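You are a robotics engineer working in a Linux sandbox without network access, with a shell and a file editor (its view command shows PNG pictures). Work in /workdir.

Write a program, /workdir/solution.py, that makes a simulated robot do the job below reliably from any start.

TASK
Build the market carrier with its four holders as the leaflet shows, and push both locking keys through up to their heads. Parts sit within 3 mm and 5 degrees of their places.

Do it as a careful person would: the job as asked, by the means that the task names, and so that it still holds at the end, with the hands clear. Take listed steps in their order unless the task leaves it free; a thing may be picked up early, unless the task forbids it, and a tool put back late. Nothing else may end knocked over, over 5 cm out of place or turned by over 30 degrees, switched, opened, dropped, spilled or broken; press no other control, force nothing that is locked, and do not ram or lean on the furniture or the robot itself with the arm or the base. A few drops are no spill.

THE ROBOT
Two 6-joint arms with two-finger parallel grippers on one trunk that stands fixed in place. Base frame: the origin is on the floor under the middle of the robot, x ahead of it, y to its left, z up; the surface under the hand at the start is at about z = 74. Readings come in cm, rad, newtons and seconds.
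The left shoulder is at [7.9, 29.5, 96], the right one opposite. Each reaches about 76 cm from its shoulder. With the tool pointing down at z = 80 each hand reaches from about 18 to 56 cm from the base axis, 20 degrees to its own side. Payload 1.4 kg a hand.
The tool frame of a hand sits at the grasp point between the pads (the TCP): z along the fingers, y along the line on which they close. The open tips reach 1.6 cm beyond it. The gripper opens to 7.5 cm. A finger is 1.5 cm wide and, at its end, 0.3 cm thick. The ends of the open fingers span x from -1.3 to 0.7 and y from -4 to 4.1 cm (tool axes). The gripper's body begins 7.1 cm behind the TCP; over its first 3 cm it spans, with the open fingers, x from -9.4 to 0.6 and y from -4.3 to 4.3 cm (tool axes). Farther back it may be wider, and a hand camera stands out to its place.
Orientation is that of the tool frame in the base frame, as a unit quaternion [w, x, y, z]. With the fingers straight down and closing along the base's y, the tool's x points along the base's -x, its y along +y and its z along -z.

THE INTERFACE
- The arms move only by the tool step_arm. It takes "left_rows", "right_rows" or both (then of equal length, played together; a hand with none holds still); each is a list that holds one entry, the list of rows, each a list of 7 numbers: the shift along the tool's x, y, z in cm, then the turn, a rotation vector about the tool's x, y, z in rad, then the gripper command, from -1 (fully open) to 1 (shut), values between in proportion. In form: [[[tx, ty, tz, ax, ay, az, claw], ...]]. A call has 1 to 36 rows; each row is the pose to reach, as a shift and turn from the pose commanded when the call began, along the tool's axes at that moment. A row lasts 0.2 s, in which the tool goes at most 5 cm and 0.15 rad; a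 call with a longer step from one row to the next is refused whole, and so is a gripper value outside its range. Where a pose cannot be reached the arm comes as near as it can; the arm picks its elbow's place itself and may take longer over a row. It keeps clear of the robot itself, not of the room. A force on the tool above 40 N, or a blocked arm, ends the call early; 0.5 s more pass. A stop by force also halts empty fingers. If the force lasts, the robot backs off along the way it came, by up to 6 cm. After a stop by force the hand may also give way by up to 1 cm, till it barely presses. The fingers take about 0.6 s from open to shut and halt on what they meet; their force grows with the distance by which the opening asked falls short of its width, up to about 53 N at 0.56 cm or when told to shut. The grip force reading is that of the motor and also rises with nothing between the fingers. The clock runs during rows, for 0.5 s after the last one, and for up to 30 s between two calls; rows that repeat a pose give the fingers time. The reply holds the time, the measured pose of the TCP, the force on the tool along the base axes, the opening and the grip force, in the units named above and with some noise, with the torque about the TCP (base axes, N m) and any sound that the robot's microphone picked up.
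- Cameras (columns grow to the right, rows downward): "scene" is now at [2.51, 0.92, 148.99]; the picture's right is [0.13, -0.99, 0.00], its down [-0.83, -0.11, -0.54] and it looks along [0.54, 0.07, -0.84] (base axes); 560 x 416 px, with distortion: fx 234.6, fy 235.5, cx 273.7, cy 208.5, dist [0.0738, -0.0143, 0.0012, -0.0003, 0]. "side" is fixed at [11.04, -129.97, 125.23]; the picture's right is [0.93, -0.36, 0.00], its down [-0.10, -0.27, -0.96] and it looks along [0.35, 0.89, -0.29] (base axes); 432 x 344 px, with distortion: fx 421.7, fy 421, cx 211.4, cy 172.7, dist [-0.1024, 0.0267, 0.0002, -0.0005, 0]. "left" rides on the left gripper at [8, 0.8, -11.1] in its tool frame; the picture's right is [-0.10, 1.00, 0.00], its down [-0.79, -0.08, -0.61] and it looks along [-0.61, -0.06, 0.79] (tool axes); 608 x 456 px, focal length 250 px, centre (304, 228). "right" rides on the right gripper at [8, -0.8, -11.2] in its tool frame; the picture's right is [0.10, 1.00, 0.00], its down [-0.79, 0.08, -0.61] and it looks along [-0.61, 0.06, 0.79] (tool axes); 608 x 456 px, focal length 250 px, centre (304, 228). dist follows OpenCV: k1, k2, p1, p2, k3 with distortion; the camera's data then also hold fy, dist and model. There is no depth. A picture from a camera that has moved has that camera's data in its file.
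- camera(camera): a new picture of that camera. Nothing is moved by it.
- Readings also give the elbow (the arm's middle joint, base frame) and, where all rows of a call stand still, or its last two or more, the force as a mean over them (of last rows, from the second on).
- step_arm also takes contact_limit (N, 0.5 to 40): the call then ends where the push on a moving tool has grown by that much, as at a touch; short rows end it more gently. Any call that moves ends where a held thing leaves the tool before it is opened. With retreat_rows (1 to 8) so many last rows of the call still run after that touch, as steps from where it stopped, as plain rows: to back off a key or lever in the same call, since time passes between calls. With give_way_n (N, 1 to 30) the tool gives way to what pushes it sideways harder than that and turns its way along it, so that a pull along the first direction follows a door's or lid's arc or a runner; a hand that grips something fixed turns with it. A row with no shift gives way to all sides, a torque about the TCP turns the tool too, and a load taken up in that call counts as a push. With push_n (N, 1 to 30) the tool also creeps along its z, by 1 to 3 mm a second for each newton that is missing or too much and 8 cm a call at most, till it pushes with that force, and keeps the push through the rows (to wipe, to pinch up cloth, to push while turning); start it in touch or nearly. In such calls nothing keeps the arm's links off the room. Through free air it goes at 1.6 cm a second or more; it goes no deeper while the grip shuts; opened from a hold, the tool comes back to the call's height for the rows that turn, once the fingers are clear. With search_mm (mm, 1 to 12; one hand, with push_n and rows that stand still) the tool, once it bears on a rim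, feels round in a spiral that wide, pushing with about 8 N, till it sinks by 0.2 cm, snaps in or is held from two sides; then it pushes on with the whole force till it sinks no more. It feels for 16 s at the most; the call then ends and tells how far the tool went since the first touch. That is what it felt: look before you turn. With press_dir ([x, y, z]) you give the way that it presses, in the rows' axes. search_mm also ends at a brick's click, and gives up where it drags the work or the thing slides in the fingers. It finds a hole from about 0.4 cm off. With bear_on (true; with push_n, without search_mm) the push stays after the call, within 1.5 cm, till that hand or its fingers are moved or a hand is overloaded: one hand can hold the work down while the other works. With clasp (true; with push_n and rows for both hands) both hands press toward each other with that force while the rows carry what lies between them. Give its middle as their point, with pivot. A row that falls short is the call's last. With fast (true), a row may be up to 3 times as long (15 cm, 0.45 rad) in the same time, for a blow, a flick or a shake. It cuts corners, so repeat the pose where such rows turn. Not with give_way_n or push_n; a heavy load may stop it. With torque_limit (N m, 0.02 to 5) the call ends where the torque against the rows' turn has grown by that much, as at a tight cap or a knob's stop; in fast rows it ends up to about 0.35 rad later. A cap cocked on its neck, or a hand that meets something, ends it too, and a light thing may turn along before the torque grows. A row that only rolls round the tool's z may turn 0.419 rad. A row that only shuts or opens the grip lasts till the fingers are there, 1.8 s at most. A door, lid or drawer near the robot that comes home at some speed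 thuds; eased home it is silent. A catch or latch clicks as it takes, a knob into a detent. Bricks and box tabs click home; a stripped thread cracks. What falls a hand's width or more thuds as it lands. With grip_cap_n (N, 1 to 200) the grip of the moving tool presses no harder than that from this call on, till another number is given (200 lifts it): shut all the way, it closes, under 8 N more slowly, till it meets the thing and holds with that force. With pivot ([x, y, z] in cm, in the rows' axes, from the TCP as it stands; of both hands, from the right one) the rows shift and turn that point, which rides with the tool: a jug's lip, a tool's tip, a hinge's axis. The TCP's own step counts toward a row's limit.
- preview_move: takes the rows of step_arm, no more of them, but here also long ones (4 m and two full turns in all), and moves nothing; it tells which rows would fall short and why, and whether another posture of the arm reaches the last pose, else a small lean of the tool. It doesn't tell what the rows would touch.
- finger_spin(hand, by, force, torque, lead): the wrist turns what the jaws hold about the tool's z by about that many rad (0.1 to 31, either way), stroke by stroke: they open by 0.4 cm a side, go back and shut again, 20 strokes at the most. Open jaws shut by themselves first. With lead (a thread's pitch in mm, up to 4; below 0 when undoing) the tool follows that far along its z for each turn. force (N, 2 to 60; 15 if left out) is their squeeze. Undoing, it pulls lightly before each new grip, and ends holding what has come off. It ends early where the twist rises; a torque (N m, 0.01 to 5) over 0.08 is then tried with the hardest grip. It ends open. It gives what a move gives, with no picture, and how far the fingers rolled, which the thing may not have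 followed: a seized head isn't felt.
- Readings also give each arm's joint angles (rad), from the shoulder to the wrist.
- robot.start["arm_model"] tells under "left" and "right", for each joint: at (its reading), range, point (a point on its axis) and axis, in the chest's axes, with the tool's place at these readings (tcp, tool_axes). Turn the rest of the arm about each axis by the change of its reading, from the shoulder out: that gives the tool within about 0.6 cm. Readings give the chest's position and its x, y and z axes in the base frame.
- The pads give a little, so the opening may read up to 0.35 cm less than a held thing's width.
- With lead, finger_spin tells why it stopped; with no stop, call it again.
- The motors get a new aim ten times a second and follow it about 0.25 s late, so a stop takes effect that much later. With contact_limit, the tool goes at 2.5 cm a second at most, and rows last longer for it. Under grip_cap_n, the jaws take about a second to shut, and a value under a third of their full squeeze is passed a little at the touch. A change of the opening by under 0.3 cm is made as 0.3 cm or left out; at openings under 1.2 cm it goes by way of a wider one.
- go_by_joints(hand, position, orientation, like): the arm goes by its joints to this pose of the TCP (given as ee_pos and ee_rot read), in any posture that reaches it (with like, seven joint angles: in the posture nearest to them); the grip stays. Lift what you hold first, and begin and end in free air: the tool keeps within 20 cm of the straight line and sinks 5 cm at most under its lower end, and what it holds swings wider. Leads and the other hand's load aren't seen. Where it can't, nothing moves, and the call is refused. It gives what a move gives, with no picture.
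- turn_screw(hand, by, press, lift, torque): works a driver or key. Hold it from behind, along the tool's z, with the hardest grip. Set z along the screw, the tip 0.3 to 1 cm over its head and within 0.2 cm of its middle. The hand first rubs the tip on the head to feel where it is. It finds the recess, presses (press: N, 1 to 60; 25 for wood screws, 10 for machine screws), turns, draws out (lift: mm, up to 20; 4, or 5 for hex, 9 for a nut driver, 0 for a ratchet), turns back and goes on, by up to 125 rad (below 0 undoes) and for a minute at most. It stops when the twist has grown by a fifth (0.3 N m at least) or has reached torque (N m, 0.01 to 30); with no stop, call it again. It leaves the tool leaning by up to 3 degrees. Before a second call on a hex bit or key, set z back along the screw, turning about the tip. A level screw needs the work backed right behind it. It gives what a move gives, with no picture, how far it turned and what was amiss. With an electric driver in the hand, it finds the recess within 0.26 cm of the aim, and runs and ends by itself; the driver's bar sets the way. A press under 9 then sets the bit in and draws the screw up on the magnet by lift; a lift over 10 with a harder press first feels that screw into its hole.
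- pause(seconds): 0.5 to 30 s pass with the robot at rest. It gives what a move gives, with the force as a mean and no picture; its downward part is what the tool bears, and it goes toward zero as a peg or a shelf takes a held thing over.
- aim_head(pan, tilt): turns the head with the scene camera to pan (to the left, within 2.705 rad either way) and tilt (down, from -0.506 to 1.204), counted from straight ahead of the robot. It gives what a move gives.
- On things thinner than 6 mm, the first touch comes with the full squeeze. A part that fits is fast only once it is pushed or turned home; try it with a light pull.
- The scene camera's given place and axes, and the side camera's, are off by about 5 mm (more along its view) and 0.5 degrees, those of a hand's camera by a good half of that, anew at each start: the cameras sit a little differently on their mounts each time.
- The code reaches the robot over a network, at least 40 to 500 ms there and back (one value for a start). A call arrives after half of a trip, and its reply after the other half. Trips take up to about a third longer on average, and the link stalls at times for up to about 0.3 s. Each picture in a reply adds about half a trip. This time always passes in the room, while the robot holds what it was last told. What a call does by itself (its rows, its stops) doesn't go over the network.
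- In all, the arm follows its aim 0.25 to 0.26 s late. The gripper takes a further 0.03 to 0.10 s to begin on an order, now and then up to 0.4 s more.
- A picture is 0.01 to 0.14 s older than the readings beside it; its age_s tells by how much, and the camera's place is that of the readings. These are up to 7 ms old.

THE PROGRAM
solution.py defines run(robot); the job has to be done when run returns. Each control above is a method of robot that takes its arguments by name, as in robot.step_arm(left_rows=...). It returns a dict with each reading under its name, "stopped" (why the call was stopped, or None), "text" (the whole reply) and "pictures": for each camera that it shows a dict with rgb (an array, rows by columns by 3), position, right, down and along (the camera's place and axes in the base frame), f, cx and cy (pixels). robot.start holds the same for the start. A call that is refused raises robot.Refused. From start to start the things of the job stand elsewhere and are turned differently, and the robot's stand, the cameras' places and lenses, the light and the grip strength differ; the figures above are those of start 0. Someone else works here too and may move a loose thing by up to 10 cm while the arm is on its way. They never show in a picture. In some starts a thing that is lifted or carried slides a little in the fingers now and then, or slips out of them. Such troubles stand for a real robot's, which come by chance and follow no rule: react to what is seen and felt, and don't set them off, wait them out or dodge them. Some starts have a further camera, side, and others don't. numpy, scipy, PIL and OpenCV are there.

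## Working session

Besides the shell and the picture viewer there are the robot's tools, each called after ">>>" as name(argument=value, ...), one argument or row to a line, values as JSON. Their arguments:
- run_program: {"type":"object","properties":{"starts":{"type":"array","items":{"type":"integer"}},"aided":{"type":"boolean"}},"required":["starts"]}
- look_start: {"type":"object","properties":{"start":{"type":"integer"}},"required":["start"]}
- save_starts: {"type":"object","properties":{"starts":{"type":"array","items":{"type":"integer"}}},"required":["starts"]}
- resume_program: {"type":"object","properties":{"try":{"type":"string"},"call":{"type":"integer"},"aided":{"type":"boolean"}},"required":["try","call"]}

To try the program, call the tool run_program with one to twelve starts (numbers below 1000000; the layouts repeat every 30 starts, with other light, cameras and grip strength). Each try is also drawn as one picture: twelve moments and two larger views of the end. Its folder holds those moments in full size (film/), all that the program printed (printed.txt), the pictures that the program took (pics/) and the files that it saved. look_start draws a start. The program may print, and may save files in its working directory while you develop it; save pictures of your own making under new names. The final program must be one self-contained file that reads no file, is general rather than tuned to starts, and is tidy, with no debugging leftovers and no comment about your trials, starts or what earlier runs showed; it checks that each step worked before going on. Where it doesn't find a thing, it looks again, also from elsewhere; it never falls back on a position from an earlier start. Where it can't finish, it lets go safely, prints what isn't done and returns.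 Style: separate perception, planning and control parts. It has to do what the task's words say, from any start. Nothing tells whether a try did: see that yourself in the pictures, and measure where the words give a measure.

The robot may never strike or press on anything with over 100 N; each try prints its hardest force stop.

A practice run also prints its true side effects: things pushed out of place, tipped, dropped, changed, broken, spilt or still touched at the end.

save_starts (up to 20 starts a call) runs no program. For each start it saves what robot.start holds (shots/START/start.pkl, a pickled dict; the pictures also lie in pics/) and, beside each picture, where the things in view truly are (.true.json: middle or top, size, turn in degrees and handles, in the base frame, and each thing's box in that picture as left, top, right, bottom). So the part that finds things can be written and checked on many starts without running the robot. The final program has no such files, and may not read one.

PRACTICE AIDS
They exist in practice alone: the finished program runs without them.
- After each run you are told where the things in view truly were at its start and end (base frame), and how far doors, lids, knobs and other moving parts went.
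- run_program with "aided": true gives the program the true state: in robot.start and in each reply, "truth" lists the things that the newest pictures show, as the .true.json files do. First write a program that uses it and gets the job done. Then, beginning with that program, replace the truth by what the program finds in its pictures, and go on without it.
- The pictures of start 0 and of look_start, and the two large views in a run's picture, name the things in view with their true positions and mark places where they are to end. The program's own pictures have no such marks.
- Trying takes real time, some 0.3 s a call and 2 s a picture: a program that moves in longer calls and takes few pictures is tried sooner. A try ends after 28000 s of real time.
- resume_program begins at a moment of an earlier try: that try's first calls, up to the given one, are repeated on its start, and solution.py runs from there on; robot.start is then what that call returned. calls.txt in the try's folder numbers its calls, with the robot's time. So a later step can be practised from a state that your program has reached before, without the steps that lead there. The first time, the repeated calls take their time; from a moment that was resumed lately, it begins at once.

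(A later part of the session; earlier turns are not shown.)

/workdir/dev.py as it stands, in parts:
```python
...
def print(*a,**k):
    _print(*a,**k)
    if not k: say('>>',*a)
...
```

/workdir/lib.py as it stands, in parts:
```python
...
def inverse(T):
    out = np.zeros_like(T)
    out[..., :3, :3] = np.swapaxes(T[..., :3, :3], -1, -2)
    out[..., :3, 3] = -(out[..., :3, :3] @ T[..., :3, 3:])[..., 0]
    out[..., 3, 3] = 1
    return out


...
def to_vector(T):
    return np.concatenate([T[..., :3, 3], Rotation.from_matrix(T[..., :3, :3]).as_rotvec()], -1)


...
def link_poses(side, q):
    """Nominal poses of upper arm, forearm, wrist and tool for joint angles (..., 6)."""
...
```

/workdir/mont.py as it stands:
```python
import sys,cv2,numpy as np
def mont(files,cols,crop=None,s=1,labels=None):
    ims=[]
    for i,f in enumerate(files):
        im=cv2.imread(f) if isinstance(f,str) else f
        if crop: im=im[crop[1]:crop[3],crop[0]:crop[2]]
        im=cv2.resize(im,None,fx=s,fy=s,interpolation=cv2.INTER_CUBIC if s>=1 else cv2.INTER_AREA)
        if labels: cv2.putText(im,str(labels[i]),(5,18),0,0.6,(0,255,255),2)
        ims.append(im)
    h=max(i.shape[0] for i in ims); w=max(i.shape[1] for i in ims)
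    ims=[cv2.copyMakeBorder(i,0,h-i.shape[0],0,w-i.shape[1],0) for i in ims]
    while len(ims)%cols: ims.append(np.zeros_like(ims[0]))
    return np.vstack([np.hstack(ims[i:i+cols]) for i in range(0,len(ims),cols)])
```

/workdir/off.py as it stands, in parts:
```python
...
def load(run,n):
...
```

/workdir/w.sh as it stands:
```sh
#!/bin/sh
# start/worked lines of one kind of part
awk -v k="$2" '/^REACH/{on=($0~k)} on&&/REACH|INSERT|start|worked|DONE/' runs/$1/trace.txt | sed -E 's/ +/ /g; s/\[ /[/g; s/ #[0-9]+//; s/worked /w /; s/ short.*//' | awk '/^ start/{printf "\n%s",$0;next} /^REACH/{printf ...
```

View /workdir/runs/025_start8/film.png

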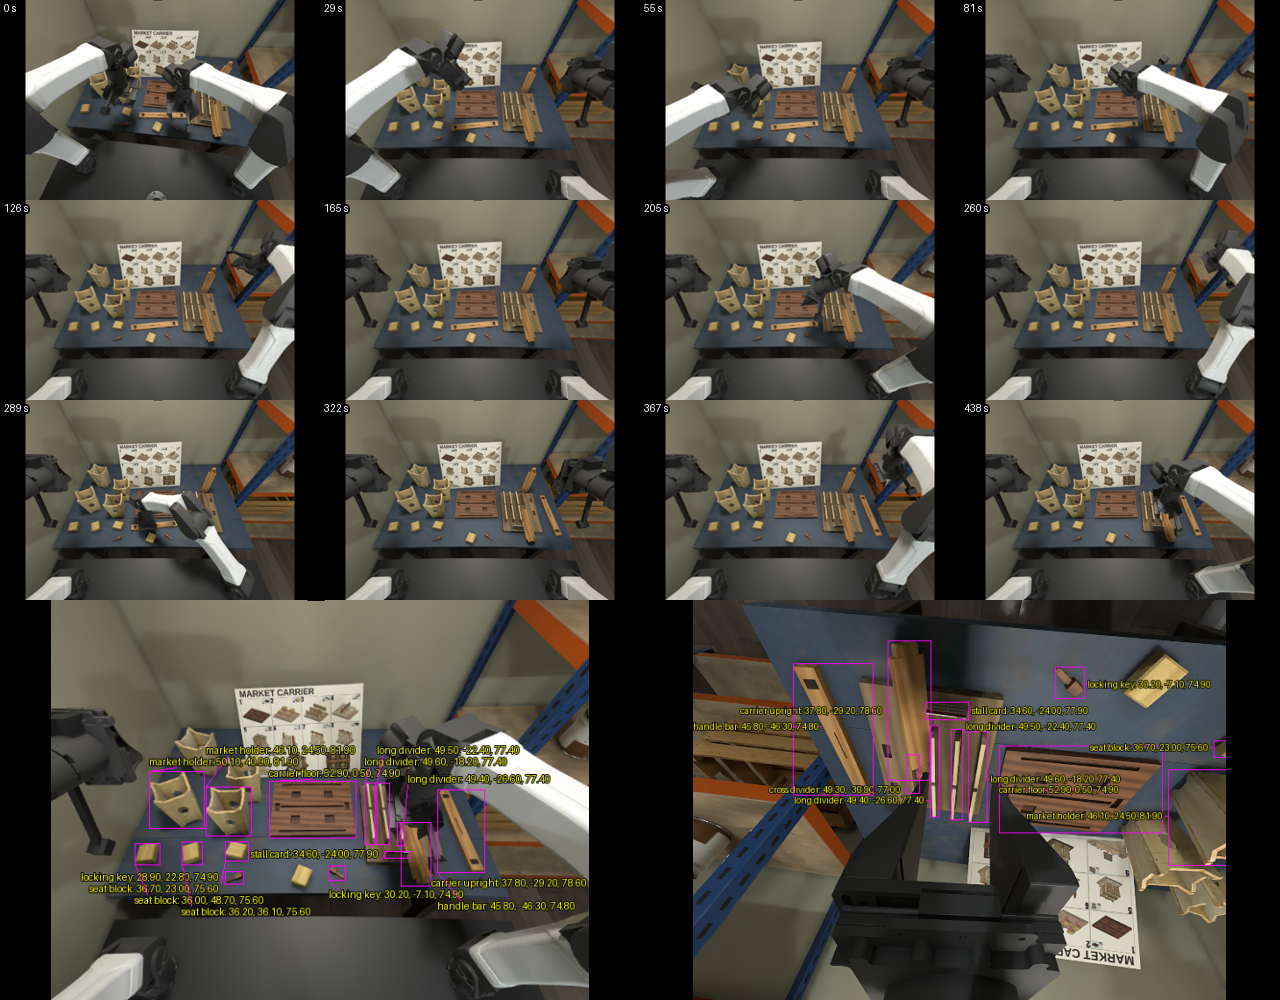

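```bash
cd /workdir && ls shots | sort -n | tr '\n' ' '; echo; python3 - <<'E'
import json,glob,os
for s in sorted(map(int,os.listdir('shots'))):
    T={}
    for f in glob.glob(f'shots/{s}/**/*.true.json',recursive=True):
        d=json.load(open(f))
        for t in (d if isinstance(d,list) else d.get('things',d)):
            T[(t['name'],tuple(t['centre']))]=t
    odd=[(k[0],k[1],t.get('tilt'),t.get('yaw')) for k,t in T.items() if t.get('tilt',0)>3]
    far=[(k[0][-6:],k[1][:2]) for k,t in T.items() if k[1][0]>68]
    print(s,len(T),odd,far)
E
free -m; dmesg 2>/dev/null | tail -3
```

```text
0 1 2 3 4 5 6 7 8 9 12 13 14 15 16 17 19 20 21 22 23 24 25 26 28 29 40 41 
0 16 [] [('pright', (70.7, -43.1))]
1 16 [] []
2 16 [] [(' block', (69.3, 42.9))]
3 16 [] []
4 16 [] [('pright', (69.2, -17.8))]
5 16 [] []
6 16 [] []
7 16 [('carrier upright', (55.8, -45.9, 74.7), 90, 99.0), ('carrier upright', (73.8, -42.6, 74.7), 90, 121.0)] [('pright', (73.8, -42.6))]
8 16 [('cross divider', (49.3, -30.9, 77.0), 9, -1.0), ('carrier upright', (37.8, -29.2, 78.6), 90, 92.0)] []
9 16 [] []
12 16 [] []
13 16 [] []
14 16 [] [('pright', (69.4, -45.1))]
15 16 [] []
16 16 [('carrier upright', (66.3, -3.7, 74.7), 90, -62.0)] []
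17 16 [] [('pright', (70.4, -38.3))]
19 16 [] []
20 16 [] [('pright', (69.2, -23.6)), ('pright', (72.4, -17.2))]
21 16 [] []
22 16 [] []
23 16 [] []
24 16 [] []
25 16 [('carrier upright', (28.6, -13.7, 76.3), 83, 94.0), ('carrier upright', (61.3, -17.8, 75.4), 90, -160.0)] []
26 16 [] []
28 16 [] []
29 16 [] [('pright', (70.1, -45.1)), (' block', (68.9, 28.7))]
40 16 [] [(' block', (68.6, 33.8))]
41 16 [] [('pright', (69.8, -33.5))]
               total        used        free      shared  buff/cache   available
Mem:            3984         328        3707          13         145        3655
Swap:              0           0           0
```

```bash
cd /workdir && python3 - <<'E'
from mont import *
ims=[cv2.imread(f'runs/025_start{s}/film.png')[600:1000] for s in (1,7,16,20)]
cv2.imwrite('v.jpg',np.vstack(ims),[1,85])
E
```

```text
(no output)
```

View /workdir/v.jpg

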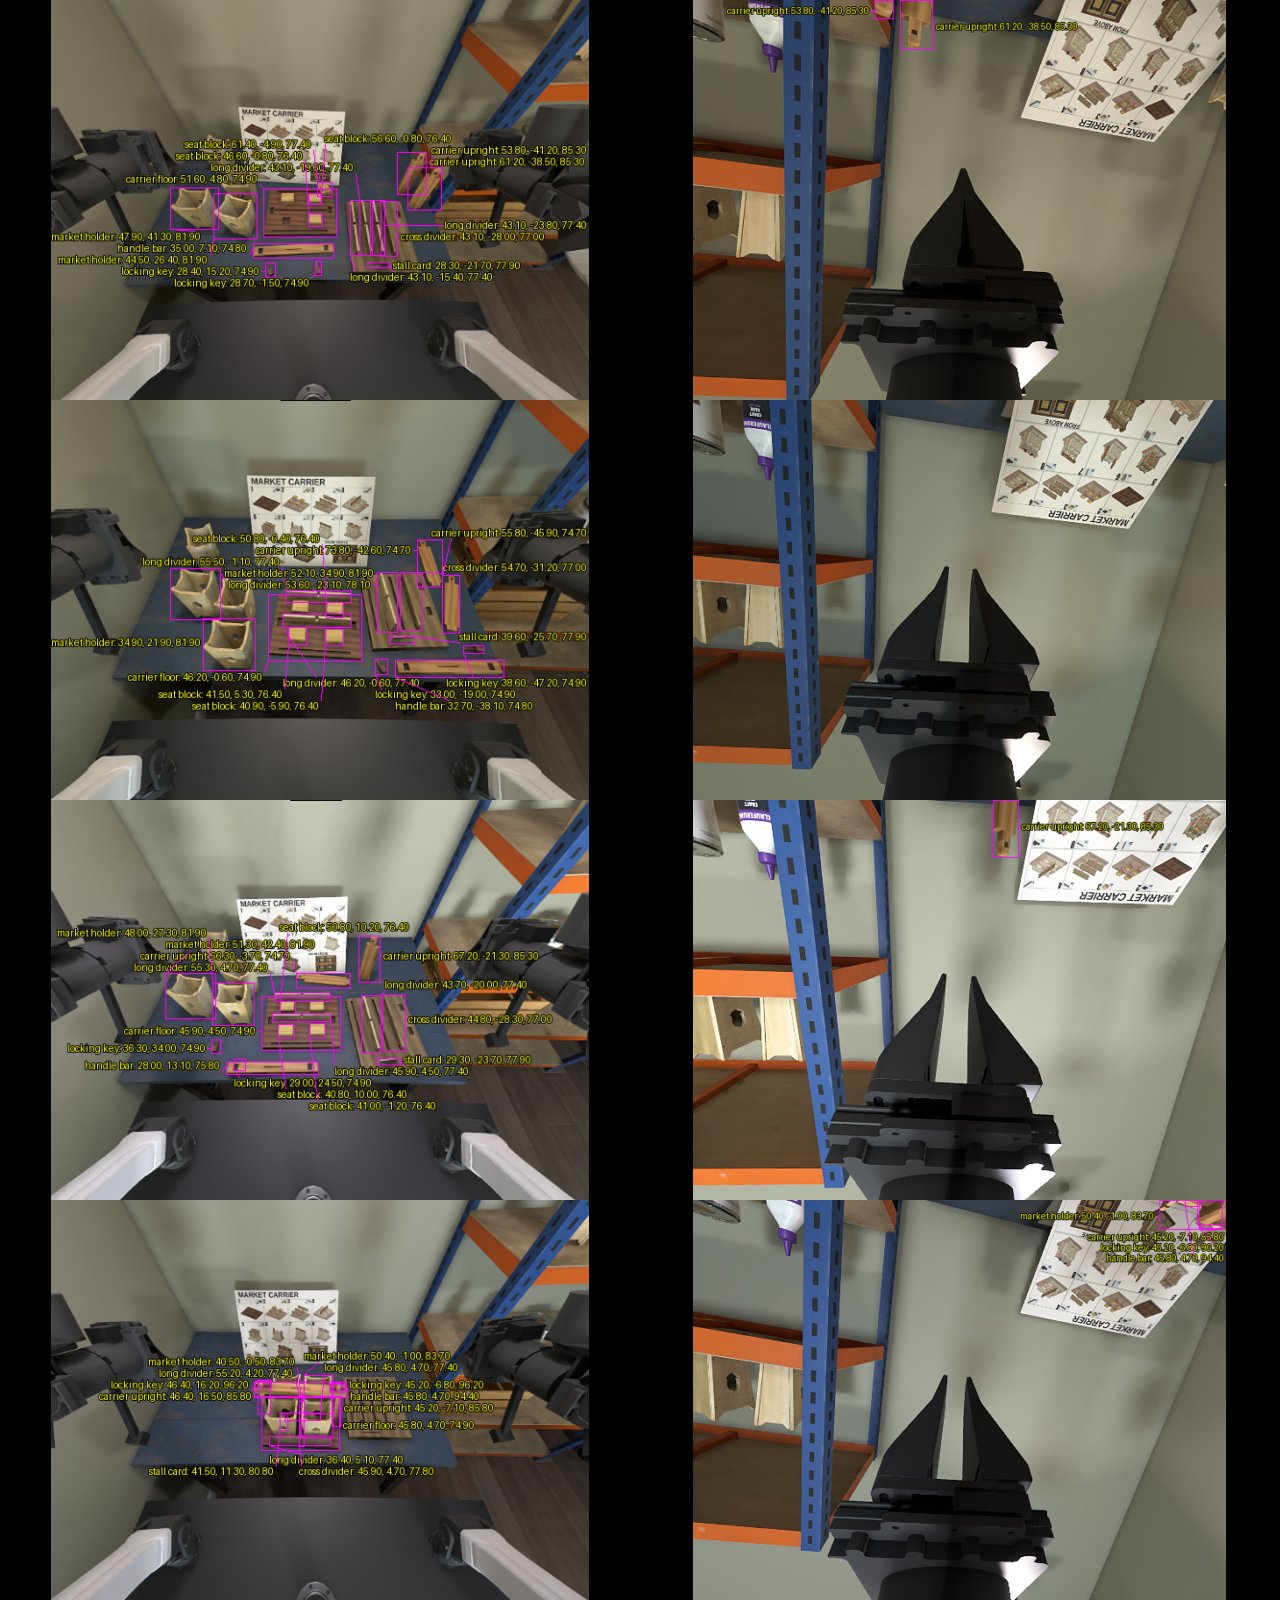

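```bash
cd /workdir && ls -la --time-style=full-iso runs/025_start8/o05[5-7].jpg runs/025_start8/trace.txt runs/025_start8/film.png runs/025_start8/calls.txt runs/025_start1/trace.txt runs/025_start1/film.png runs/025_start20/trace.txt runs/025_start8/o002.jpg | cut -c30-; ./w.sh 025_start2 "long divider" | head -60; cat p1.py | head -40
```

```text
820 1970-01-01 00:00:00.000000000 +0000 runs/025_start1/film.png
342 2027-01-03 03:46:16.948049452 +0000 runs/025_start1/trace.txt
858 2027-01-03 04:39:38.255482920 +0000 runs/025_start20/trace.txt
142 1970-01-01 00:00:00.000000000 +0000 runs/025_start8/calls.txt
620 1970-01-01 00:00:00.000000000 +0000 runs/025_start8/film.png
639 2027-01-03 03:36:54.587324174 +0000 runs/025_start8/o002.jpg
690 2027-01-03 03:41:20.914878923 +0000 runs/025_start8/o055.jpg
794 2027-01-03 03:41:24.367413353 +0000 runs/025_start8/o056.jpg
124 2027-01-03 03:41:28.208596090 +0000 runs/025_start8/o057.jpg
295 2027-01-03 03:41:28.208596090 +0000 runs/025_start8/trace.txt

REACH t827 long divider [35.3 -13.3 79.1] right c1.00 w0.8 [-1.6 0. 3.7] z [0.7 0. -0.7] INSERT [0. -9.4 1. ] z [0. 0.7 -0.7]
 start [3.2 5.2 17.1|12.7 -3.2 -0.0]  w False [-22.8 -17.1 9.1|-3.6 3.6 -4.2] F[6. 1. 3.]
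 start [-22.8 -17.1 9.1|-3.6 3.6 -4.2]  w False [-19.3 -4.6 8.5|-0.2 0.3 -3.5] F[-4. -5. 9.]
 start [-19.3 -4.6 8.5|-0.2 0.3 -3.5]  w False [-19.1 4.2 8.6|3.1 -0.0 -2.4] F[-7. -6. 10.]
 start [4.6 -5.1 19.6|-11.8 -3.0 -0.7]  w False [-17.4 -0.5 8.5|1.1 -0.3 -2.9] F[-5. -5. 8.]
 start [-17.4 -0.5 8.5|1.1 -0.3 -2.9]  w False [-13.1 -0.1 8.5|0.8 -0.2 -2.7] F[-8. -6. 9.]
 start [-13.1 -0.1 8.5|0.8 -0.2 -2.7]  w False [-12.4 3.1 8.1|0.7 -0.2 -1.8] F[-8. -6. 10.]
 start [-17.1 -2.4 20.3|-12.2 6.0 -2.0]  w False [-1.6 2.4 8.2|-0.9 -0.0 -1.6] F[-2. 3. 8.]
 start [-1.6 2.4 8.2|-0.9 -0.0 -1.6]  w False [-12.8 4.1 8.2|1.0 -0.2 -1.8] F[-8. -6. 9.]
 start [-12.8 4.1 8.2|1.0 -0.2 -1.8]  w False [-14.1 2.4 8.0|0.7 -0.1 -1.7] F[-7. -6. 10.]
 start [0.6 7.4 15.8|12.8 -3.8 0.3]  w False [-21.2 1.5 7.0|-0.2 3.6 -0.6] F[4. -1. 3.]
 start [-21.2 1.5 7.0|-0.2 3.6 -0.6]  w False [-20.7 0.9 4.4|-1.0 2.2 -0.5] F[-5. -6. 10.]
 start [-20.7 0.9 4.4|-1.0 2.2 -0.5]  w False [-20.2 0.9 4.4|-1.0 2.2 -0.3] F[-9. -8. 9.]
 start [-6.0 -12.1 14.1|-13.1 -0.6 -2.2]  w False [-16.7 -1.7 8.3|1.2 -0.2 -3.0] F[-6. -4. 6.]
 start [-16.7 -1.7 8.3|1.2 -0.2 -3.0]  w False [-14.1 -3.3 8.2|-0.4 -0.2 -3.0] F[-6. -4. 9.]
 start [-14.1 -3.3 8.2|-0.4 -0.2 -3.0]  w False [-14.9 3.5 8.1|1.2 -0.1 -2.2] F[-7. -5. 9.]
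 start [-10.5 -10.3 17.1|-12.7 4.8 -1.4]  w False [-0.2 0.3 2.5|-2.0 -1.6 -0.3] F[-5. 1. 4.]
 start [-0.2 0.3 2.5|-2.0 -1.6 -0.3]  w True [-0.7 0.6 0.1|-1.1 -0.3 -0.3] F[-4. 0. 4.] DONE long divider tries 6
REACH t1267 long divider [35.4 -17.5 79.2] right c0.77 w0.8 [-1.6 0. 3.7] z [0.5 -0. -0.9] INSERT [0. -0. 1.] z [0. 0.5 -0.9]
 start [6.0 -0.1 19.7|11.6 -4.4 0.7]  w False [-11.8 -11.7 8.1|-1.8 0.0 -3.7] F[3. -1. 6.]
 start [-11.8 -11.7 8.1|-1.8 0.0 -3.7]  w False [-10.6 -4.7 8.0|-0.5 0.0 -3.4] F[-4. -6. 8.]
 start [-10.6 -4.7 8.0|-0.5 0.0 -3.4]  w False [-6.8 -2.0 7.9|-0.1 -0.1 -3.0] F[-6. -6. 9.]
 start [-1.1 -0.7 29.8|11.6 2.1 -0.0]  w False [-0.7 -12.3 10.2|-3.4 -1.1 -2.8] F[5. 5. 5.]
 start [-0.7 -12.3 10.2|-3.4 -1.1 -2.8]  w False [-10.0 -5.6 8.1|-0.7 0.1 -3.6] F[-5. -6. 7.]
 start [-10.0 -5.6 8.1|-0.7 0.1 -3.6]  w False [-9.1 -1.5 7.9|-0.0 0.0 -3.3] F[-6. -7. 10.]
 start [-14.6 -2.7 17.4|-12.8 6.5 0.5]  w True [-0.5 0.5 -0.2|-0.6 -0.1 -0.4] F[-4. -2. 4.] DONE long divider tries 3
REACH t1490 long divider [38.6 -21.7 79.2] right c0.74 w0.8 [1.6 0. 3.7] z [0.5 0. -0.9] INSERT [0. 9.4 1. ] z [0. 0.5 -0.9]
 start [-7.4 -0.3 14.5|11.3 -0.6 -3.1]  w False [-7.7 -9.2 9.6|-1.4 -0.6 -3.3] F[-3. -7. 11.]
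 start [-7.7 -9.2 9.6|-1.4 -0.6 -3.3]  w False [-2.7 -8.9 6.0|-1.0 -0.6 -4.2] F[-4. -6. 12.]
 start [-2.7 -8.9 6.0|-1.0 -0.6 -4.2]  w False [-0.8 -7.6 6.6|-2.1 -0.6 -3.1] F[-4. -6. 8.]
 start [4.4 -3.0 20.0|-11.8 -3.4 -0.4]  w False [-17.2 -5.2 8.7|-0.5 0.7 -4.2] F[-4. -7. 11.]
 start [-17.2 -5.2 8.7|-0.5 0.7 -4.2]  w False [-8.5 -3.9 8.4|-1.5 0.9 -3.3] F[-5. -7. 11.]
 start [-8.5 -3.9 8.4|-1.5 0.9 -3.3]  w False [-7.8 -4.2 8.5|-1.4 0.8 -3.4] F[-5. -8. 11.]
 start [-12.3 11.0 21.0|13.6 5.6 -3.5]  w False [4.8 -10.7 7.8|-3.3 0.1 -2.4] F[2. 5. 4.]
 start [4.8 -10.7 7.8|-3.3 0.1 -2.4]  w False [2.0 -9.0 7.6|-2.8 -0.3 -3.4] F[-4. -2. 10.]
 start [2.0 -9.0 7.6|-2.8 -0.3 -3.4]  w False [-5.2 -7.6 7.9|-2.2 0.1 -3.3] F[-5. -8. 10.]
 start [1.1 3.7 15.5|12.1 -2.6 0.2]  w False [2.3 5.6 7.2|0.3 -2.7 0.1] F[-6. -6. 9.]
 start [2.3 5.6 7.2|0.3 -2.7 0.1]  w False [1.7 6.7 5.9|-0.4 2.0 0.1] F[-6. -6. 8.]
 start [1.7 6.7 5.9|-0.4 2.0 0.1] 
REACH t1857 long divider [37. -35.4 78.3] right c1.04 w0.8 [-1.6 0. 3.7] z [0.5 0. -0.9]

# planning-only check on a surveyed scene
from s2 import *
import os
def scene_of(n):
    f=f'v/scene{n}.pkl'
    if not os.path.exists(f):
        sc,st,pics,d=replay(n)
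        pickle.dump(dict(seats=d['seats'],poses=[sc.pose(t) for t in sc.things],table=st.table,leaflet=st.leaflet),open(f,'wb'))
    d=pickle.load(open(f,'rb'))
    sc=Scene(d['seats'],{h:(PARKED,np.zeros(6),0) for h in SIDE}); st=Stock(sc)
    for t,T in zip(sc.things,d['poses']): sc.put(t,None,T,lying(.1,.01))
    st.table,st.leaflet=d['table'],d['leaflet']
    pl=Planner(sc,None); pl.room=surroundings(st.table)+[(st.leaflet@T,h) for T,h in LEAFLET.boxes]; pl.unexplored=[]
    return sc,st,pl
def gdesc(h,T):
    t=T@h.grasp; return '%s c%.2f w%.1f at%s z%s'%(h.hand[0],h.cost,h.width,apply(h.grasp,PAD_MIDDLE).round(1),t[:3,2].round(1))
if __name__=='__main__':
  for n in sys.argv[1:]:
    sc,st,pl=scene_of(int(n)); F=sc.pose(st.floor); print(n,desc(F))
    for step in leaflet_steps(np.sign(F[0,1])):
        for seat in step:
            t0=time.time(); T=F@seat.place; things=[t for t in sc.known(seat.shape) if t.parent is not st.floor]
            give={h:pl.giving(h,things[0],seat,T) for h in SIDE}
            holds=[h for t in things for h in [pl.direct(t,seat,T,give)] if h]
            if holds: h=min(holds,key=lambda h:h.cost); txt=gdesc(h,T); th=h.thing
            else:
                th=things[0]
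                try: h,spot=pl.by_way_of_table(th,give); txt='VIA '+desc(spot)+gdesc(h,spot)
                except Trouble as e: txt=str(e)
            print('  %-13s %s give %s direct %d %s %.1fs'%(th.name,seat.place[:2,3].round(),[int((g<9).sum()) for g in give.values()],len(holds),txt,time.time()-t0))
            sc.put(th,st.floor,T,SEATED)
```

```bash
cd /workdir && awk '/^REACH.*stall card/{on=1} on' runs/025_start20/trace.txt | sed -E 's/ +/ /g; s/\[ /[/g' | head -60 | cut -c1-170
```

```text
REACH #1255 t2564 stall card [40. -21.9 78.7] right c1.14 w0.2 [0. 0. 2.8] z [0. 0.7 -0.7]
 o524s - fl 46/52 #1257
 o525r 14/18 fl 59/71 #1259
 o526s - fl 47/53 #1260
 o527r 22/32 fl 64/75 #1262
 o528s - fl 47/52 #1263
 at [-0.5 1.5 -1.0|-0.8 1.4 0.5]
 o529r 29/34 fl 69/80 #1272
 held [-0.0 -0.0 -0.0|0.4 0.1 -0.0] gap 0.1
 INSERT [0. 0. 20.2] z [0. 0.7 -0.7]
 o530r 28/35 fl - #1274 [61.6 37.8 62.1|9.7 1.4 1.8] sway[0.2 -0.3 0.5] 
 o531s - fl 47/53 #1275 [61.6 37.8 62.1|9.7 1.4 1.8] sway[0.2 -0.3 0.5] 
 o532r 29/35 fl - #1277 [-5.4 12.0 44.6|2.3 1.3 -0.1] sway[0.1 -0.4 0.6] 
 o533s 11/12 fl 49/53 #1278 [-6.9 11.9 43.7|2.2 1.8 -0.1] sway[0.2 -0.4 0.6] 
 o534r 29/34 fl - #1280 [-6.9 12.0 43.3|2.2 1.8 -0.2] sway[0.1 -0.3 0.7] 
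 o535l MISS fl 73/111 !car* #1281 [-6.9 12.0 43.3|2.2 1.7 -0.2] sway[0.1 -0.4 0.7] 
 try 1
 o536r 25/34 fl - #1283 [1.0 8.9 26.3|20.6 -10.0 1.7] sway[0.1 -0.3 0.7] 
 o537l 22/28 fl 74/114 #1284 [0.9 9.1 25.7|20.6 -10.4 1.7] sway[-0. -0.3 0.7] 
 o538r 25/34 fl - #1289 [2.3 1.9 19.5|19.6 -10.1 2.2] sway[-0. -0.3 0.7] 
 o539l 17/25 fl 78/116 #1290 [2.4 1.9 19.6|19.6 -10.0 2.2] sway[-0. -0.3 0.7] 
 start #1290 [2.4 1.9 19.6|19.6 -10.0 2.2] sway[-0. -0.3 0.7] 
 o540r 28/34 fl - !key #1293 [-7.7 -5.8 11.6|-0.6 1.7 0.5] sway[-1. 6.4 1.3] 
 o541l MISS fl 77/112 !car* #1294 [-13.7 -5.5 11.2|-0.5 1.7 0.5] sway[5. 5.8 1.7] 
 worked False #1294 [-13.7 -5.5 11.2|-0.5 1.7 0.5] sway[5. 5.8 1.7] F[-5. 0. 5.]
 try 2
 o542r 28/34 fl - !hol #1298 [-2.4 10.0 23.8|20.5 9.9 -1.8] sway[-2. -0.3 0.2] 
 o543l 25/40 fl 82/117 #1299 [-4.4 9.9 23.9|20.5 10.6 -1.7] sway[-0.3 -0.3 0.4] 
 o544r 26/34 fl - #1302 [-2.8 1.1 18.9|19.1 10.9 -1.5] sway[-0.2 -0.3 0.4] 
 o545l 26/39 fl 84/120 #1303 [-2.7 1.2 18.8|19.2 10.8 -1.5] sway[-0.2 -0.4 0.5] 
 start #1303 [-2.7 1.2 18.8|19.2 10.8 -1.5] sway[-0.2 -0.4 0.5] 
 o546r 20/24 fl - #1306 [2.4 0.1 0.6|-1.1 -0.8 -0.6] sway[-1.8 1.6 0.2] 
 o547l - fl 87/124 #1307 [1.5 0.2 0.5|-1.0 -0.8 -0.6] sway[-0.9 1.4 0.2] 
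 worked True #1307 [1.5 0.2 0.5|-1.0 -0.8 -0.6] sway[-0.9 1.4 0.2] F[-6. -3. 0.]
 o548r MISS fl - !car #1313 [2.4 -0.0 -0.1|-0.0 -0.0 0.0] sway[-2.4 0. 0.1] 
 o549l MISS fl 96/133 !blo !car !key #1314 [0.2 0.0 -0.3|-0.0 0.0 -0.0] sway[-0.2 -0. 0.3] 
FIND #1314 stall card [45.9 4.2 94.2]
 o554r 23/35 fl 46/54 #1325 [39.2 319.7 -183.1|0.2 0.0 3.6] sway[-0.2 -0.1 0.5] 
 o555r 20/39 fl 43/52 #1327 [40.8 318.8 -183.0|0.2 0.0 3.6] sway[-0.2 -0.1 0.5] 
 o556r 23/41 fl 39/40 #1329 [40.6 329.1 -183.1|0.2 0.0 4.0] sway[-0.2 -0.1 0.5] 
 CONFIRM stall card [77.5 -1.2 75.8] up1.0 False
 o561r - fl - #1340 [525.1 233.6 -202.0|0.1 -0.3 94.5] sway[-0.2 -0.3 1.7] 
 o562r 21/34 fl - #1342 [527.3 232.7 -202.0|0.1 -0.3 93.6] sway[-0.2 -0.3 1.7] 
 o563r MISS fl - !car* #1344 [527.4 232.7 -202.0|0.1 -0.3 93.6] sway[-0.2 -0.3 1.7] 
 CONFIRM stall card [66.5 -49.5 74. ] up1.0 False
 o564r 23/38 fl 30/34 #1346 [40.3 318.1 -184.4|0.1 0.4 -176.0] sway[-0.2 -0.2 1.7] 
 o565r 33/44 fl - #1348 [52.9 317.8 -184.4|0.1 0.4 -175.7] sway[-0.2 -0.2 1.7] 
 o566r 27/32 fl 40/47 #1350 [54.3 321.1 -184.4|0.1 0.4 -176.4] sway[-0.2 -0.3 1.7] 
 CONFIRM stall card [77.6 -2.7 75.8] up1.0 True
 FOUND [77.6 -2.7 75.8] up1.0
>> Mishap: the stall card has not stayed in its seat
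RECOVER #1350
 o567s 9/14 fl 50/56 #1352
>> Mishap: no way to take a stall card
RECOVER #1352
 o568s 9/14 fl 50/56 #1353
>> Mishap: no way to take a stall card
RECOVER #1353
 o569s 9/13 fl 50/56 #1354
>> Mishap: no way to take a stall card
```

```bash
cd /workdir && python3 - <<'E'
import pickle,numpy as np
np.set_printoptions(suppress=True,linewidth=200,precision=0)
L=pickle.load(open('runs/025_start2/log.pkl','rb'))
prev=None
for n,h,c,q,w,f,g,held in L:
    if h=='right' and 398<=n<=450:
        print(n,'dc',((c-prev[0])*1e3) if prev else '', 'dq',((q-prev[1])*1e3) if prev else '','lag',(c-q)*1e3,''.join('-0+'[int(x)+1] for x in w),f)
    if h=='right': prev=c,q
print(prev[1].round(2))
import glob
for s in (2,0,20,5,6,13,15):
    f=sorted(glob.glob(f'runs/025_start{s}/s*.pkl'))[-1]; d=pickle.load(open(f,'rb'))
    print(s,[ (d['arms'][h]['fr']['weights'][:,0]*1e3) for h in d['arms']])
E
awk '/^REACH #386/{on=1} on' runs/025_start2/trace.txt | sed -E 's/ +/ /g; s/\[ /[/g' | head -32 | cut -c1-150
```

```text
398 dc [ 16.  71.  61. -75.  56.  20.] dq [  8.  65.  40. -77.  43.  15.] lag [ -35.   84.    7. -108.  -92.  -46.] -++--- [-0. -0.  2.]
399 dc [ -0.  60.   0. -91. -34. -11.] dq [  1.  61.   7. -97. -24.  -9.] lag [ -36.   83.    1. -103. -102.  -49.] -++--- [-0.  0.  2.]
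400 dc [-11.  -0.   0. -13. -32. -14.] dq [-12.  -1.   0. -12. -36. -15.] lag [ -35.   84.    1. -104.  -97.  -48.] -++--- [-0.  2.  2.]
401 dc [-0. -0.  0. -0. -0. -0.] dq [-2.  0.  0.  3.  1. -2.] lag [ -33.   84.    0. -107.  -98.  -46.] -++--- [-1.  2.  2.]
402 dc [  18. -245.  -56.  303.   76.   25.] dq [  19. -204.  -48.  285.   49.   19.] lag [-34.  42.  -8. -89. -71. -40.] ---+-- [ 1. -1. -4.]
404 dc [  -92.   720. -1209.   615.  -922. -1117.] dq [ -123.   687. -1154.   522.  -915. -1129.] lag [ -3.  76. -62.   4. -79. -27.] -+-+-- [-7. -4.  0.]
407 dc [ -47.  140. -174.  108. -169. -224.] dq [ -55.  126. -148.   89. -173. -221.] lag [  5.  90. -88.  23. -74. -30.] -+-+-- [-8. -2.  0.]
413 dc [ -59.  303. -443.  323. -215.   52.] dq [ -62.  256. -350.  262. -210.   44.] lag [   8.  136. -181.   83.  -79.  -22.] -+-+-+ [-10.  -2.   0.]
416 dc [ 15.  45. -77.  -0. -48. -19.] dq [  6.  34. -53.  -4. -49.  -3.] lag [  18.  148. -205.   88.  -79.  -37.] ++-+-- [-10.  -4.   0.]
417 dc [ 11.  21. -43.  17.  -0. -26.] dq [ 11.  12. -26.   7.  -4. -21.] lag [  18.  157. -223.   98.  -75.  -42.] ++-+-- [-8. -4.  1.]
418 dc [ -0.  16. -30.  23.  -0. -11.] dq [  1.  -5.  12. -11.   2.   2.] lag [  17.  178. -265.  131.  -77.  -55.] ++-+-- [-9. -4.  1.]
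419 dc [ -0.  16. -37.  30.  -0. -13.] dq [ -1.  27. -59.  39.  -1. -28.] lag [  18.  167. -244.  122.  -76.  -40.] ++-+-- [-9. -4. -0.]
420 dc [-0.  0.  0.  8. -0. 68.] dq [ 0.  5. -9. 14. -2. 47.] lag [  18.  162. -235.  116.  -74.  -19.] ++-+-+ [-4. -1. -1.]
423 dc [ -0.  -0.   0.  -0.  -0. -19.] dq [-0. -5. 11. -1. -1.  1.] lag [  18.  167. -246.  117.  -73.  -39.] ++-+-- [-11.  -3.   0.]
424 dc [  -0.   -0.    0. -145.   -0.  -29.] dq [  -0.   12.  -26. -110.    1.  -37.] lag [  19.  156. -220.   83.  -74.  -30.] ++---- [-2. -1.  1.]
425 dc [-0. -0.  0. 54. -0. 55.] dq [ 1. -1.  1. 29.  1. 40.] lag [  18.  156. -221.  107.  -75.  -16.] ++-+-+ [-6. -3.  0.]
426 dc [ -0.  -0.   0.  95.  -0. -26.] dq [ 0.  3.  3. 72. -2. -4.] lag [  18.  154. -224.  130.  -73.  -37.] ++-+-- [2. 1. 0.]
427 dc [ -0.  -0.   0.  19.  -0. -28.] dq [ -0.  -1.   7.  19.   0. -18.] lag [  18.  155. -231.  131.  -74.  -48.] ++-+-- [ 0. -1.  0.]
428 dc [  33. -340.  675. -494.  278.   28.] dq [  29. -256.  485. -401.  262.  -12.] lag [ 22.  71. -41.  37. -58.  -7.] +-+-++ [6. 1. 3.]
432 dc [ -1.  78. -27.  -7. -45.   9.] dq [ -7.   9.   6.  13. -64.  13.] lag [ 28. 140. -74.  17. -39. -11.] ++---+ [-4. -5.  9.]
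436 dc [  6.  12. -31.  72.  21. -35.] dq [  4.   3. -15.  44.  -0.  -5.] lag [ 30. 149. -89.  45. -18. -41.] ++-+-- [-7. -6. 10.]
439 dc [ -30. -141.   86.  -49.   16.   41.] dq [ -7. -42.  62. -35.  23.  15.] lag [  7.  50. -65.  30. -25. -15.] 000000 [6. 4. 0.]
440 dc [ -7. -93.  36.  10.  23.  15.] dq [ -0. -73.  20.  21.  54.  15.] lag [  0.  30. -49.  19. -56. -15.] 0--+00 [ 7.  3. -1.]
441 dc [  79.   -8.  274. -431.   93.  -61.] dq [  67.  -56.  262. -378.   91.  -61.] lag [ 12.  78. -37. -33. -54. -15.] +++-+- [-1. -1.  2.]
444 dc [ -0.  36. -33.  -0. -42.   0.] dq [ -1.  21.  -2. -14.  -6.  -2.] lag [ 12.  93. -67. -20. -89. -13.] ++---- [-5. -4.  4.]
445 dc [ -0.  16. -45.  40. -75.   0.] dq [  0.  30. -48.  11. -80.  -4.] lag [ 12.  80. -65.   9. -84.  -9.] ++-+-- [-6. -4.  1.]
446 dc [  -0. -122.    0.    0.  105.   25.] dq [  1. -64. -24.  26.  73.   7.] lag [ 12.  21. -41. -17. -53.  10.] +--+++ [ 0. -0. -3.]
447 dc [ -0.  69.  75. -29. -28.   0.] dq [-1. 17. 58. -7. -4.  5.] lag [ 12.  73. -25. -40. -77.   5.] +++--+ [ 1. -0.  3.]
448 dc [ -0.  34. -30. -20. -62. -23.] dq [  0.  25.   1. -28. -53.  -7.] lag [ 12.  83. -56. -32. -85. -11.] ++---- [-5. -3.  3.]
[-0. -1.  2.  1.  2. -0.]
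2 [array([ 7.,  7.,  5., 14., 13., 11.]), array([ 6., -0.,  9., 19., 16., 11.])]
0 [array([ 6.,  4.,  8., 14., 13., 12.]), array([ 4.,  3., 11., 11., 12., 13.])]
20 [array([ 6.,  6.,  8., 14., 14., 13.]), array([ 9., 12., 16., 14., 13., 12.])]
5 [array([ 6.,  6.,  1., 15., 12.,  9.]), array([ 6.,  3.,  9., 14., 11., 10.])]
6 [array([ 4.,  7., -0., 13., 12., 11.]), array([ 7.,  8.,  7., 16., 16., 11.])]
13 [array([ 8.,  1.,  6., 15., 13., 11.]), array([ 5.,  5.,  8., 15., 14., 12.])]
15 [array([ 5.,  7.,  8., 14., 12., 12.]), array([ 5.,  9.,  7., 13., 15., 13.])]
REACH #386 t827 long divider [35.3 -13.3 79.1] right c1.00 w0.8 [-1.6 0. 3.7] z [0.7 0. -0.7]
 o147s 29/31 fl 130/149 #389
 o148r 71/78 fl 163/182 #391
 o149s 16/18 fl 131/149 #392
 o150r 76/89 fl 151/179 #394
 o151s - fl 128/147 #395
 at [0.9 2.1 -1.0|-0.3 -0.8 -0.1]
 o152r 35/54 fl 160/188 #403
 held [-1.6 0.0 -0.1|-1.0 -0.0 1.0] gap 0.67
 INSERT [0. -9.4 1. ] z [0. 0.7 -0.7]
 o153r 37/54 fl 276/303 #405 [-21.3 13.4 59.7|0.0 6.0 -14.2] 
 o154s 33/40 fl 125/148 #406 [-21.3 13.3 59.8|-0.1 6.0 -14.2] 
 o155r 41/54 fl 185/225 #408 [-16.4 0.7 43.8|-0.4 2.6 -2.5] 
 o156s 31/37 fl 129/149 #409 [-16.3 0.6 43.9|-0.5 2.6 -2.5] 
 o157r 40/55 fl 186/229 #411 [-16.1 0.7 43.7|-0.4 2.4 -2.4] 
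 o158l 118/142 fl 203/221 #412 [-16.6 -1.3 43.2|-3.4 3.3 -2.7] 
 try 1
 o159r 54/67 fl 137/157 #414 [-11.7 8.1 15.6|14.7 -0.8 -2.7] 
 o160l 98/114 fl 117/128 #415 [-14.6 6.4 16.1|12.8 -0.7 -3.0] 
 o161r 40/55 fl 138/161 #421 [3.9 4.3 20.1|13.1 -2.9 -0.7] 
 o162l 110/129 fl 152/173 #422 [4.2 4.3 20.3|13.0 -3.3 -0.7] 
 start #427 [3.2 5.2 17.1|12.7 -3.2 -0.0] 
 o163r 47/53 fl 69/81 #429 [-15.7 -15.9 9.5|-1.2 -0.2 -4.5] 
 o164l 115/136 fl 185/205 #430 [-22.8 -17.1 9.1|-3.6 3.6 -4.2] 
 worked False #430 [-22.8 -17.1 9.1|-3.6 3.6 -4.2] F[6. 1. 3.]
 start #430 [-22.8 -17.1 9.1|-3.6 3.6 -4.2] 
 o165r 26/42 fl 86/99 #433 [-19.6 -4.4 8.1|-0.2 0.9 -3.4] 
 o166l 93/116 fl 130/147 #434 [-19.3 -4.6 8.5|-0.2 0.3 -3.5] 
 worked False #434 [-19.3 -4.6 8.5|-0.2 0.3 -3.5] F[-4. -5. 9.]
 start #434 [-19.3 -4.6 8.5|-0.2 0.3 -3.5] 
 o167r 42/56 fl 115/144 #437 [-16.6 4.3 7.8|3.2 -0.1 -2.5] 
 o168l 75/106 fl 109/121 #438 [-19.1 4.2 8.6|3.1 -0.0 -2.4] 
```

```bash
cd /workdir && python3 - <<'E'
import pickle,numpy as np
from lib import *
np.set_printoptions(suppress=True,linewidth=200,precision=0)
L=pickle.load(open('runs/025_start2/log.pkl','rb'))
for n,h,c,q,w,f,g,held in L:
    if h=='right' and n<100:
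        d=to_vector(link_poses(-1,c)[3]@inverse(link_poses(-1,q)[3]))
        print(n,'lag',(c-q)*1e3,''.join('-0+'[int(x)+1] for x in w),f,'q',q*100,'%.1f'%g,held or '')
E
head -30 runs/025_start2/trace.txt | cut -c1-200
```

```text
2 lag [  6. -14.   4.  -1.   5.   2.] 0-0000 [2. 3. 3.] q [ 83.   2. 139. 133. 155.  82.] 7.5 
4 lag [-13. -11.  18. -23.  -4. -12.] --+-+- [2. 0. 4.] q [  1. -59. 189.  71. 159.  -0.] 0.0 
24 lag [  2.   9. -12.   9.   9. -12.] ++-++- [-1. -3. -2.] q [  92.   -8.  159.   85.  173. -137.] 0.0 
26 lag [  9. -15.  15. -17.  17.  13.] +-+-++ [2. 3. 3.] q [114.  -8. 187.  61. 186. 170.] 0.0 
28 lag [ -4.  10. -11.   6.  -8. -13.] -+-+-- [-3. -2. -5.] q [  68.    1.  153.  112.  166. -111.] 0.0 
30 lag [  7.  12.  12.   5.  13. -10.] +++++- [-0. -1.  1.] q [  75.    9.  154.  132.  189. -142.] 0.0 
32 lag [ -6. -15.  17. -17.  12.  19.] --+-++ [0. 3. 3.] q [ 64. -36. 180. 109. 189. 175.] 0.0 
34 lag [ -9.  24. -26. -11.  13. -14.] -+--+- [-4. -0. -3.] q [  26.   12.  164.   77.  202. -114.] 0.0 
36 lag [ -8. -12. -14.  12. -11.  11.] ---+-+ [ 1.  1. -2.] q [  2. -21. 153. 130. 159. 161.] 0.0 
38 lag [-11.  -5.  15. -16. -19.   5.] --+--+ [2. 0. 2.] q [-60. -49. 204. 122. 126. 174.] 0.0 
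40 lag [  1.  -5. -13. -21.   7. -15.] +---+- [-1. -2. -2.] q [  1. -60. 190.  71. 158.   0.] 0.0 
42 lag [  4.  23. -20.  10. -19.   6.] ++-+-+ [-5. -5. -0.] q [ 87.  73. 147.  85. 107. 135.] 5.5 
45 lag [  6.  23. -17.  12. -19.   8.] ++-+-+ [-3. -5.  1.] q [ 99.  92. 139.  88. 100. 152.] 5.5 
48 lag [  9.  23. -17.  14. -21. -18.] ++-+-- [-4. -5.  2.] q [ 99.  92. 139.  88. 100. 152.] 5.5 
49 lag [  8.  27. -14.  10. -33. -31.] ++-+-- [-4. -5.  1.] q [ 99.  92. 139.  89. 100. 152.] 5.5 
50 lag [  8.  31. -14.  10. -43. -45.] ++-+-- [-4. -6.  1.] q [ 99.  92. 139.  89. 100. 152.] 5.5 
51 lag [  8.  35. -14.  10. -54. -58.] ++-+-- [-4. -5.  1.] q [ 99.  92. 139.  89. 100. 152.] 5.5 
52 lag [ 14.  33. -18.  -8. -29. -44.] ++---+ [-3. -6.  2.] q [103. 101. 137.  78. 100. 162.] 5.5 
53 lag [ 14.  32.  -9.  -5. -52. -58.] ++---- [-2. -3.  3.] q [103. 102. 136.  77. 100. 162.] 5.5 
54 lag [ 12.  33. -11.  13. -57. -74.] ++-+-- [-3. -5.  2.] q [103. 103. 136.  79.  98. 158.] 5.5 
55 lag [ 13.  32. -12.   9. -49. -68.] ++-+-- [-2. -4.  1.] q [103. 103. 137.  79.  97. 158.] 1.5 
56 lag [ -3. -31.  -1.   3. -25. -50.] ---+-- [-1.  0. -2.] q [103.  95. 134.  88.  97. 161.] 1.5 locking key
58 lag [  4. 139. -90. -16.   0. -69.] -+-++- [-2. -0.  1.] q [ -8.  52. 200. 107. 194. -27.] 1.5 locking key
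61 lag [  20.  147. -119.  -16.   -2.  -54.] -+--+- [-2.  2.  2.] q [-27.  63. 200. 106. 198. -48.] 1.5 locking key
64 lag [  34.  148. -124.  -12.  -24.  -51.] ++---- [-4.  1.  2.] q [-27.  71. 200.  96. 198. -49.] 1.5 locking key
65 lag [  37.  137. -133.   11.  -23.  -50.] ++---- [-3. -2.  2.] q [-24.  85. 191.  94. 198. -51.] 1.5 locking key
66 lag [  33.  108. -109.   10.  -30.  -47.] +--+-- [ 2. -0. -2.] q [-24.  70. 189.  95. 197. -53.] 1.5 locking key
67 lag [  34.  137. -110.   14.  -29.  -27.] ++-+-+ [-2. -1.  1.] q [-24.  72. 189.  99. 197. -47.] 1.5 locking key
68 lag [  26.  142. -107.   -2.  -29.  -49.] -++--- [0. 0. 2.] q [-28.  74. 201.  94. 197. -49.] 1.5 locking key
69 lag [ 27. 121. -99.  -2.  -4. -30.] 000000 [ 2. -1. -2.] q [-30.  62. 211.  94. 198. -46.] 1.5 locking key
70 lag [  28.  120. -102.   -2.   -4.  -30.] 000000 [ 2. -0. -2.] q [-30.  62. 212.  94. 198. -46.] 2.5 
71 lag [  24.  113. -103.  -13.  -25.  -40.] +--+-+ [ 0. -0. -2.] q [-28.  46. 214. 107. 197. -37.] 2.5 
74 lag [ 16. 123. -30. -79. -41. -29.] ------ [-0.  1. -3.] q [-53. -29. 208. 110. 178. -47.] 2.5 
76 lag [ 40. 127.  13. -86. -29.  14.] --++-+ [ 2. -2.  2.] q [-75. -44. 211. 121. 149. 107.] 2.5 
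78 lag [ 86. 141. -65. -49. -17.  63.] -+-+-+ [-1.  4. -1.] q [-129.   36.  164.  135.   98.  120.] 2.5 
80 lag [ 80. 128. -13. -84.   2.  11.] +-+-+- [ 1. -2.  1.] q [-96. -15. 211. 123. 143. -81.] 2.5 
82 lag [  77.  166.   18. -135.   -1.   32.] +++--+ [-0. -1.  1.] q [-87. -59. 241. 101. 149.  94.] 2.5 
84 lag [ 56. 143. -44. -71. -24. -11.] ++---- [-3.  2. -2.] q [ -81.   -7.  174.  132.  141. -179.] 2.5 
86 lag [-145.   38.   79. -116. -187.  -29.] +-+-++ [ 2. -2.  3.] q [ 15. -65. 184.  80. 177.   4.] 2.5 
SURVEY #40 missing [] off [] least seen [(6, 'block'), (6, 'block')]
REACH #40 t120 locking key [18.  15.  76.2] right c5.89 w1.6 [-1.   0.   1.4] z [-0.4  0.2 -0.9]
    o1s - fl 167/189 #41
    o2r 42/50 fl 114/134 #43
    o3s - fl 60/69 #44
    o4r 38/45 fl 22/23 #46
    o5s - fl 26/30 #47
    at [-0.6 -0.1 0.5|0.2 0.9 1.5]
    o6r 26/31 fl - #57
    held [-8.9 -0.0 -4.1|-0.5 -9.6 0.5] gap 1.51
  SET [ 27.  -43.1  74. ] up1
    o7r 29/33 fl - #59
    o8s - fl 167/189 #60
    o9r 29/32 fl - #62
    o10s - fl 167/189 #63
    o11r MISS fl - !key* #72
FIND #72 locking key [ 27.  -43.1  74. ]
    o12s - fl 167/189 #73
    o13r - fl 36/42 #75
    o14r - fl - #77
    o15r - fl - #79
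    o16r 36/42 fl 157/170 #81
    o17r 32/37 fl - #83
    o18r 27/31 fl - #85
  CONFIRM locking key [ 21.3 -44.8  74.8] up-0.0 True
  FOUND [ 21.3 -44.8  74.8] up-0.0
REACH #85 t230 seat block [24.7 48.1 77. ] left c1.83 w5.3 [0.  0.  2.4] z [ 0.4 -0.3 -0.9]
    o19s 25/33 fl 169/191 #87
    o20l 73/91 fl 111/141 #89
    o21s 24/28 fl 169/191 #90
```

```bash
cd /workdir && python3 - <<'E'
from mont import *
d='runs/025_start20/'
cv2.imwrite('v.jpg',mont([d+'o%d.jpg'%n for n in (544,545,546,547,548,549)],2,crop=(250,50,1000,600),s=0.85,labels=(544,545,546,547,548,549)),[1,88])
import pickle,numpy as np
np.set_printoptions(suppress=True,linewidth=200,precision=0)
for n,h,c,q,w,f,g,held in pickle.load(open(d+'log.pkl','rb')):
    if 1300<=n<=1313: print(n,h,(c-q)*1e3,q*1e3,f,g)
E
```

```text
1300 right [ 12. -43.  55. -31. -19.  14.] [ 586.  307. 1705.  233. 1008. -686.] [6. 2. 1.] 0.1
1301 right [ 12. -41.  52. -29. -18.  15.] [ 586.  306. 1707.  231. 1003. -682.] [ 3.  2. -1.] 0.1
1305 right [10. 13. 70. -9. 22.  5.] [ 560.  692. 1005.  961.  943. -692.] [-6. -3.  0.] 0.1
1308 right [  4. -13.  60. -24.   1.   0.] [ 556.  696.  949.  986.  942. -692.] [-6. -3. -2.] 0.1
1309 right [ 11. -62.  89. -41.  13.  15.] [ 559.  687.  941.  985.  943. -692.] [9. 3. 3.] 0.1
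1310 right [  3. -14.  74. -19.  -3.  -1.] [ 556.  692.  871. 1004.  946. -691.] [-6. -3. -3.] 0.1
1311 right [  4. -23.  97. -42.  -2.   2.] [ 555.  702.  848. 1027.  944. -694.] [-10.  -4.  -4.] 1.29
1312 right [  4. -66. 114. -43. -15.  -9.] [ 472.  702.  608. 1278.  910. -771.] [-2. -1. -3.] 1.29
```

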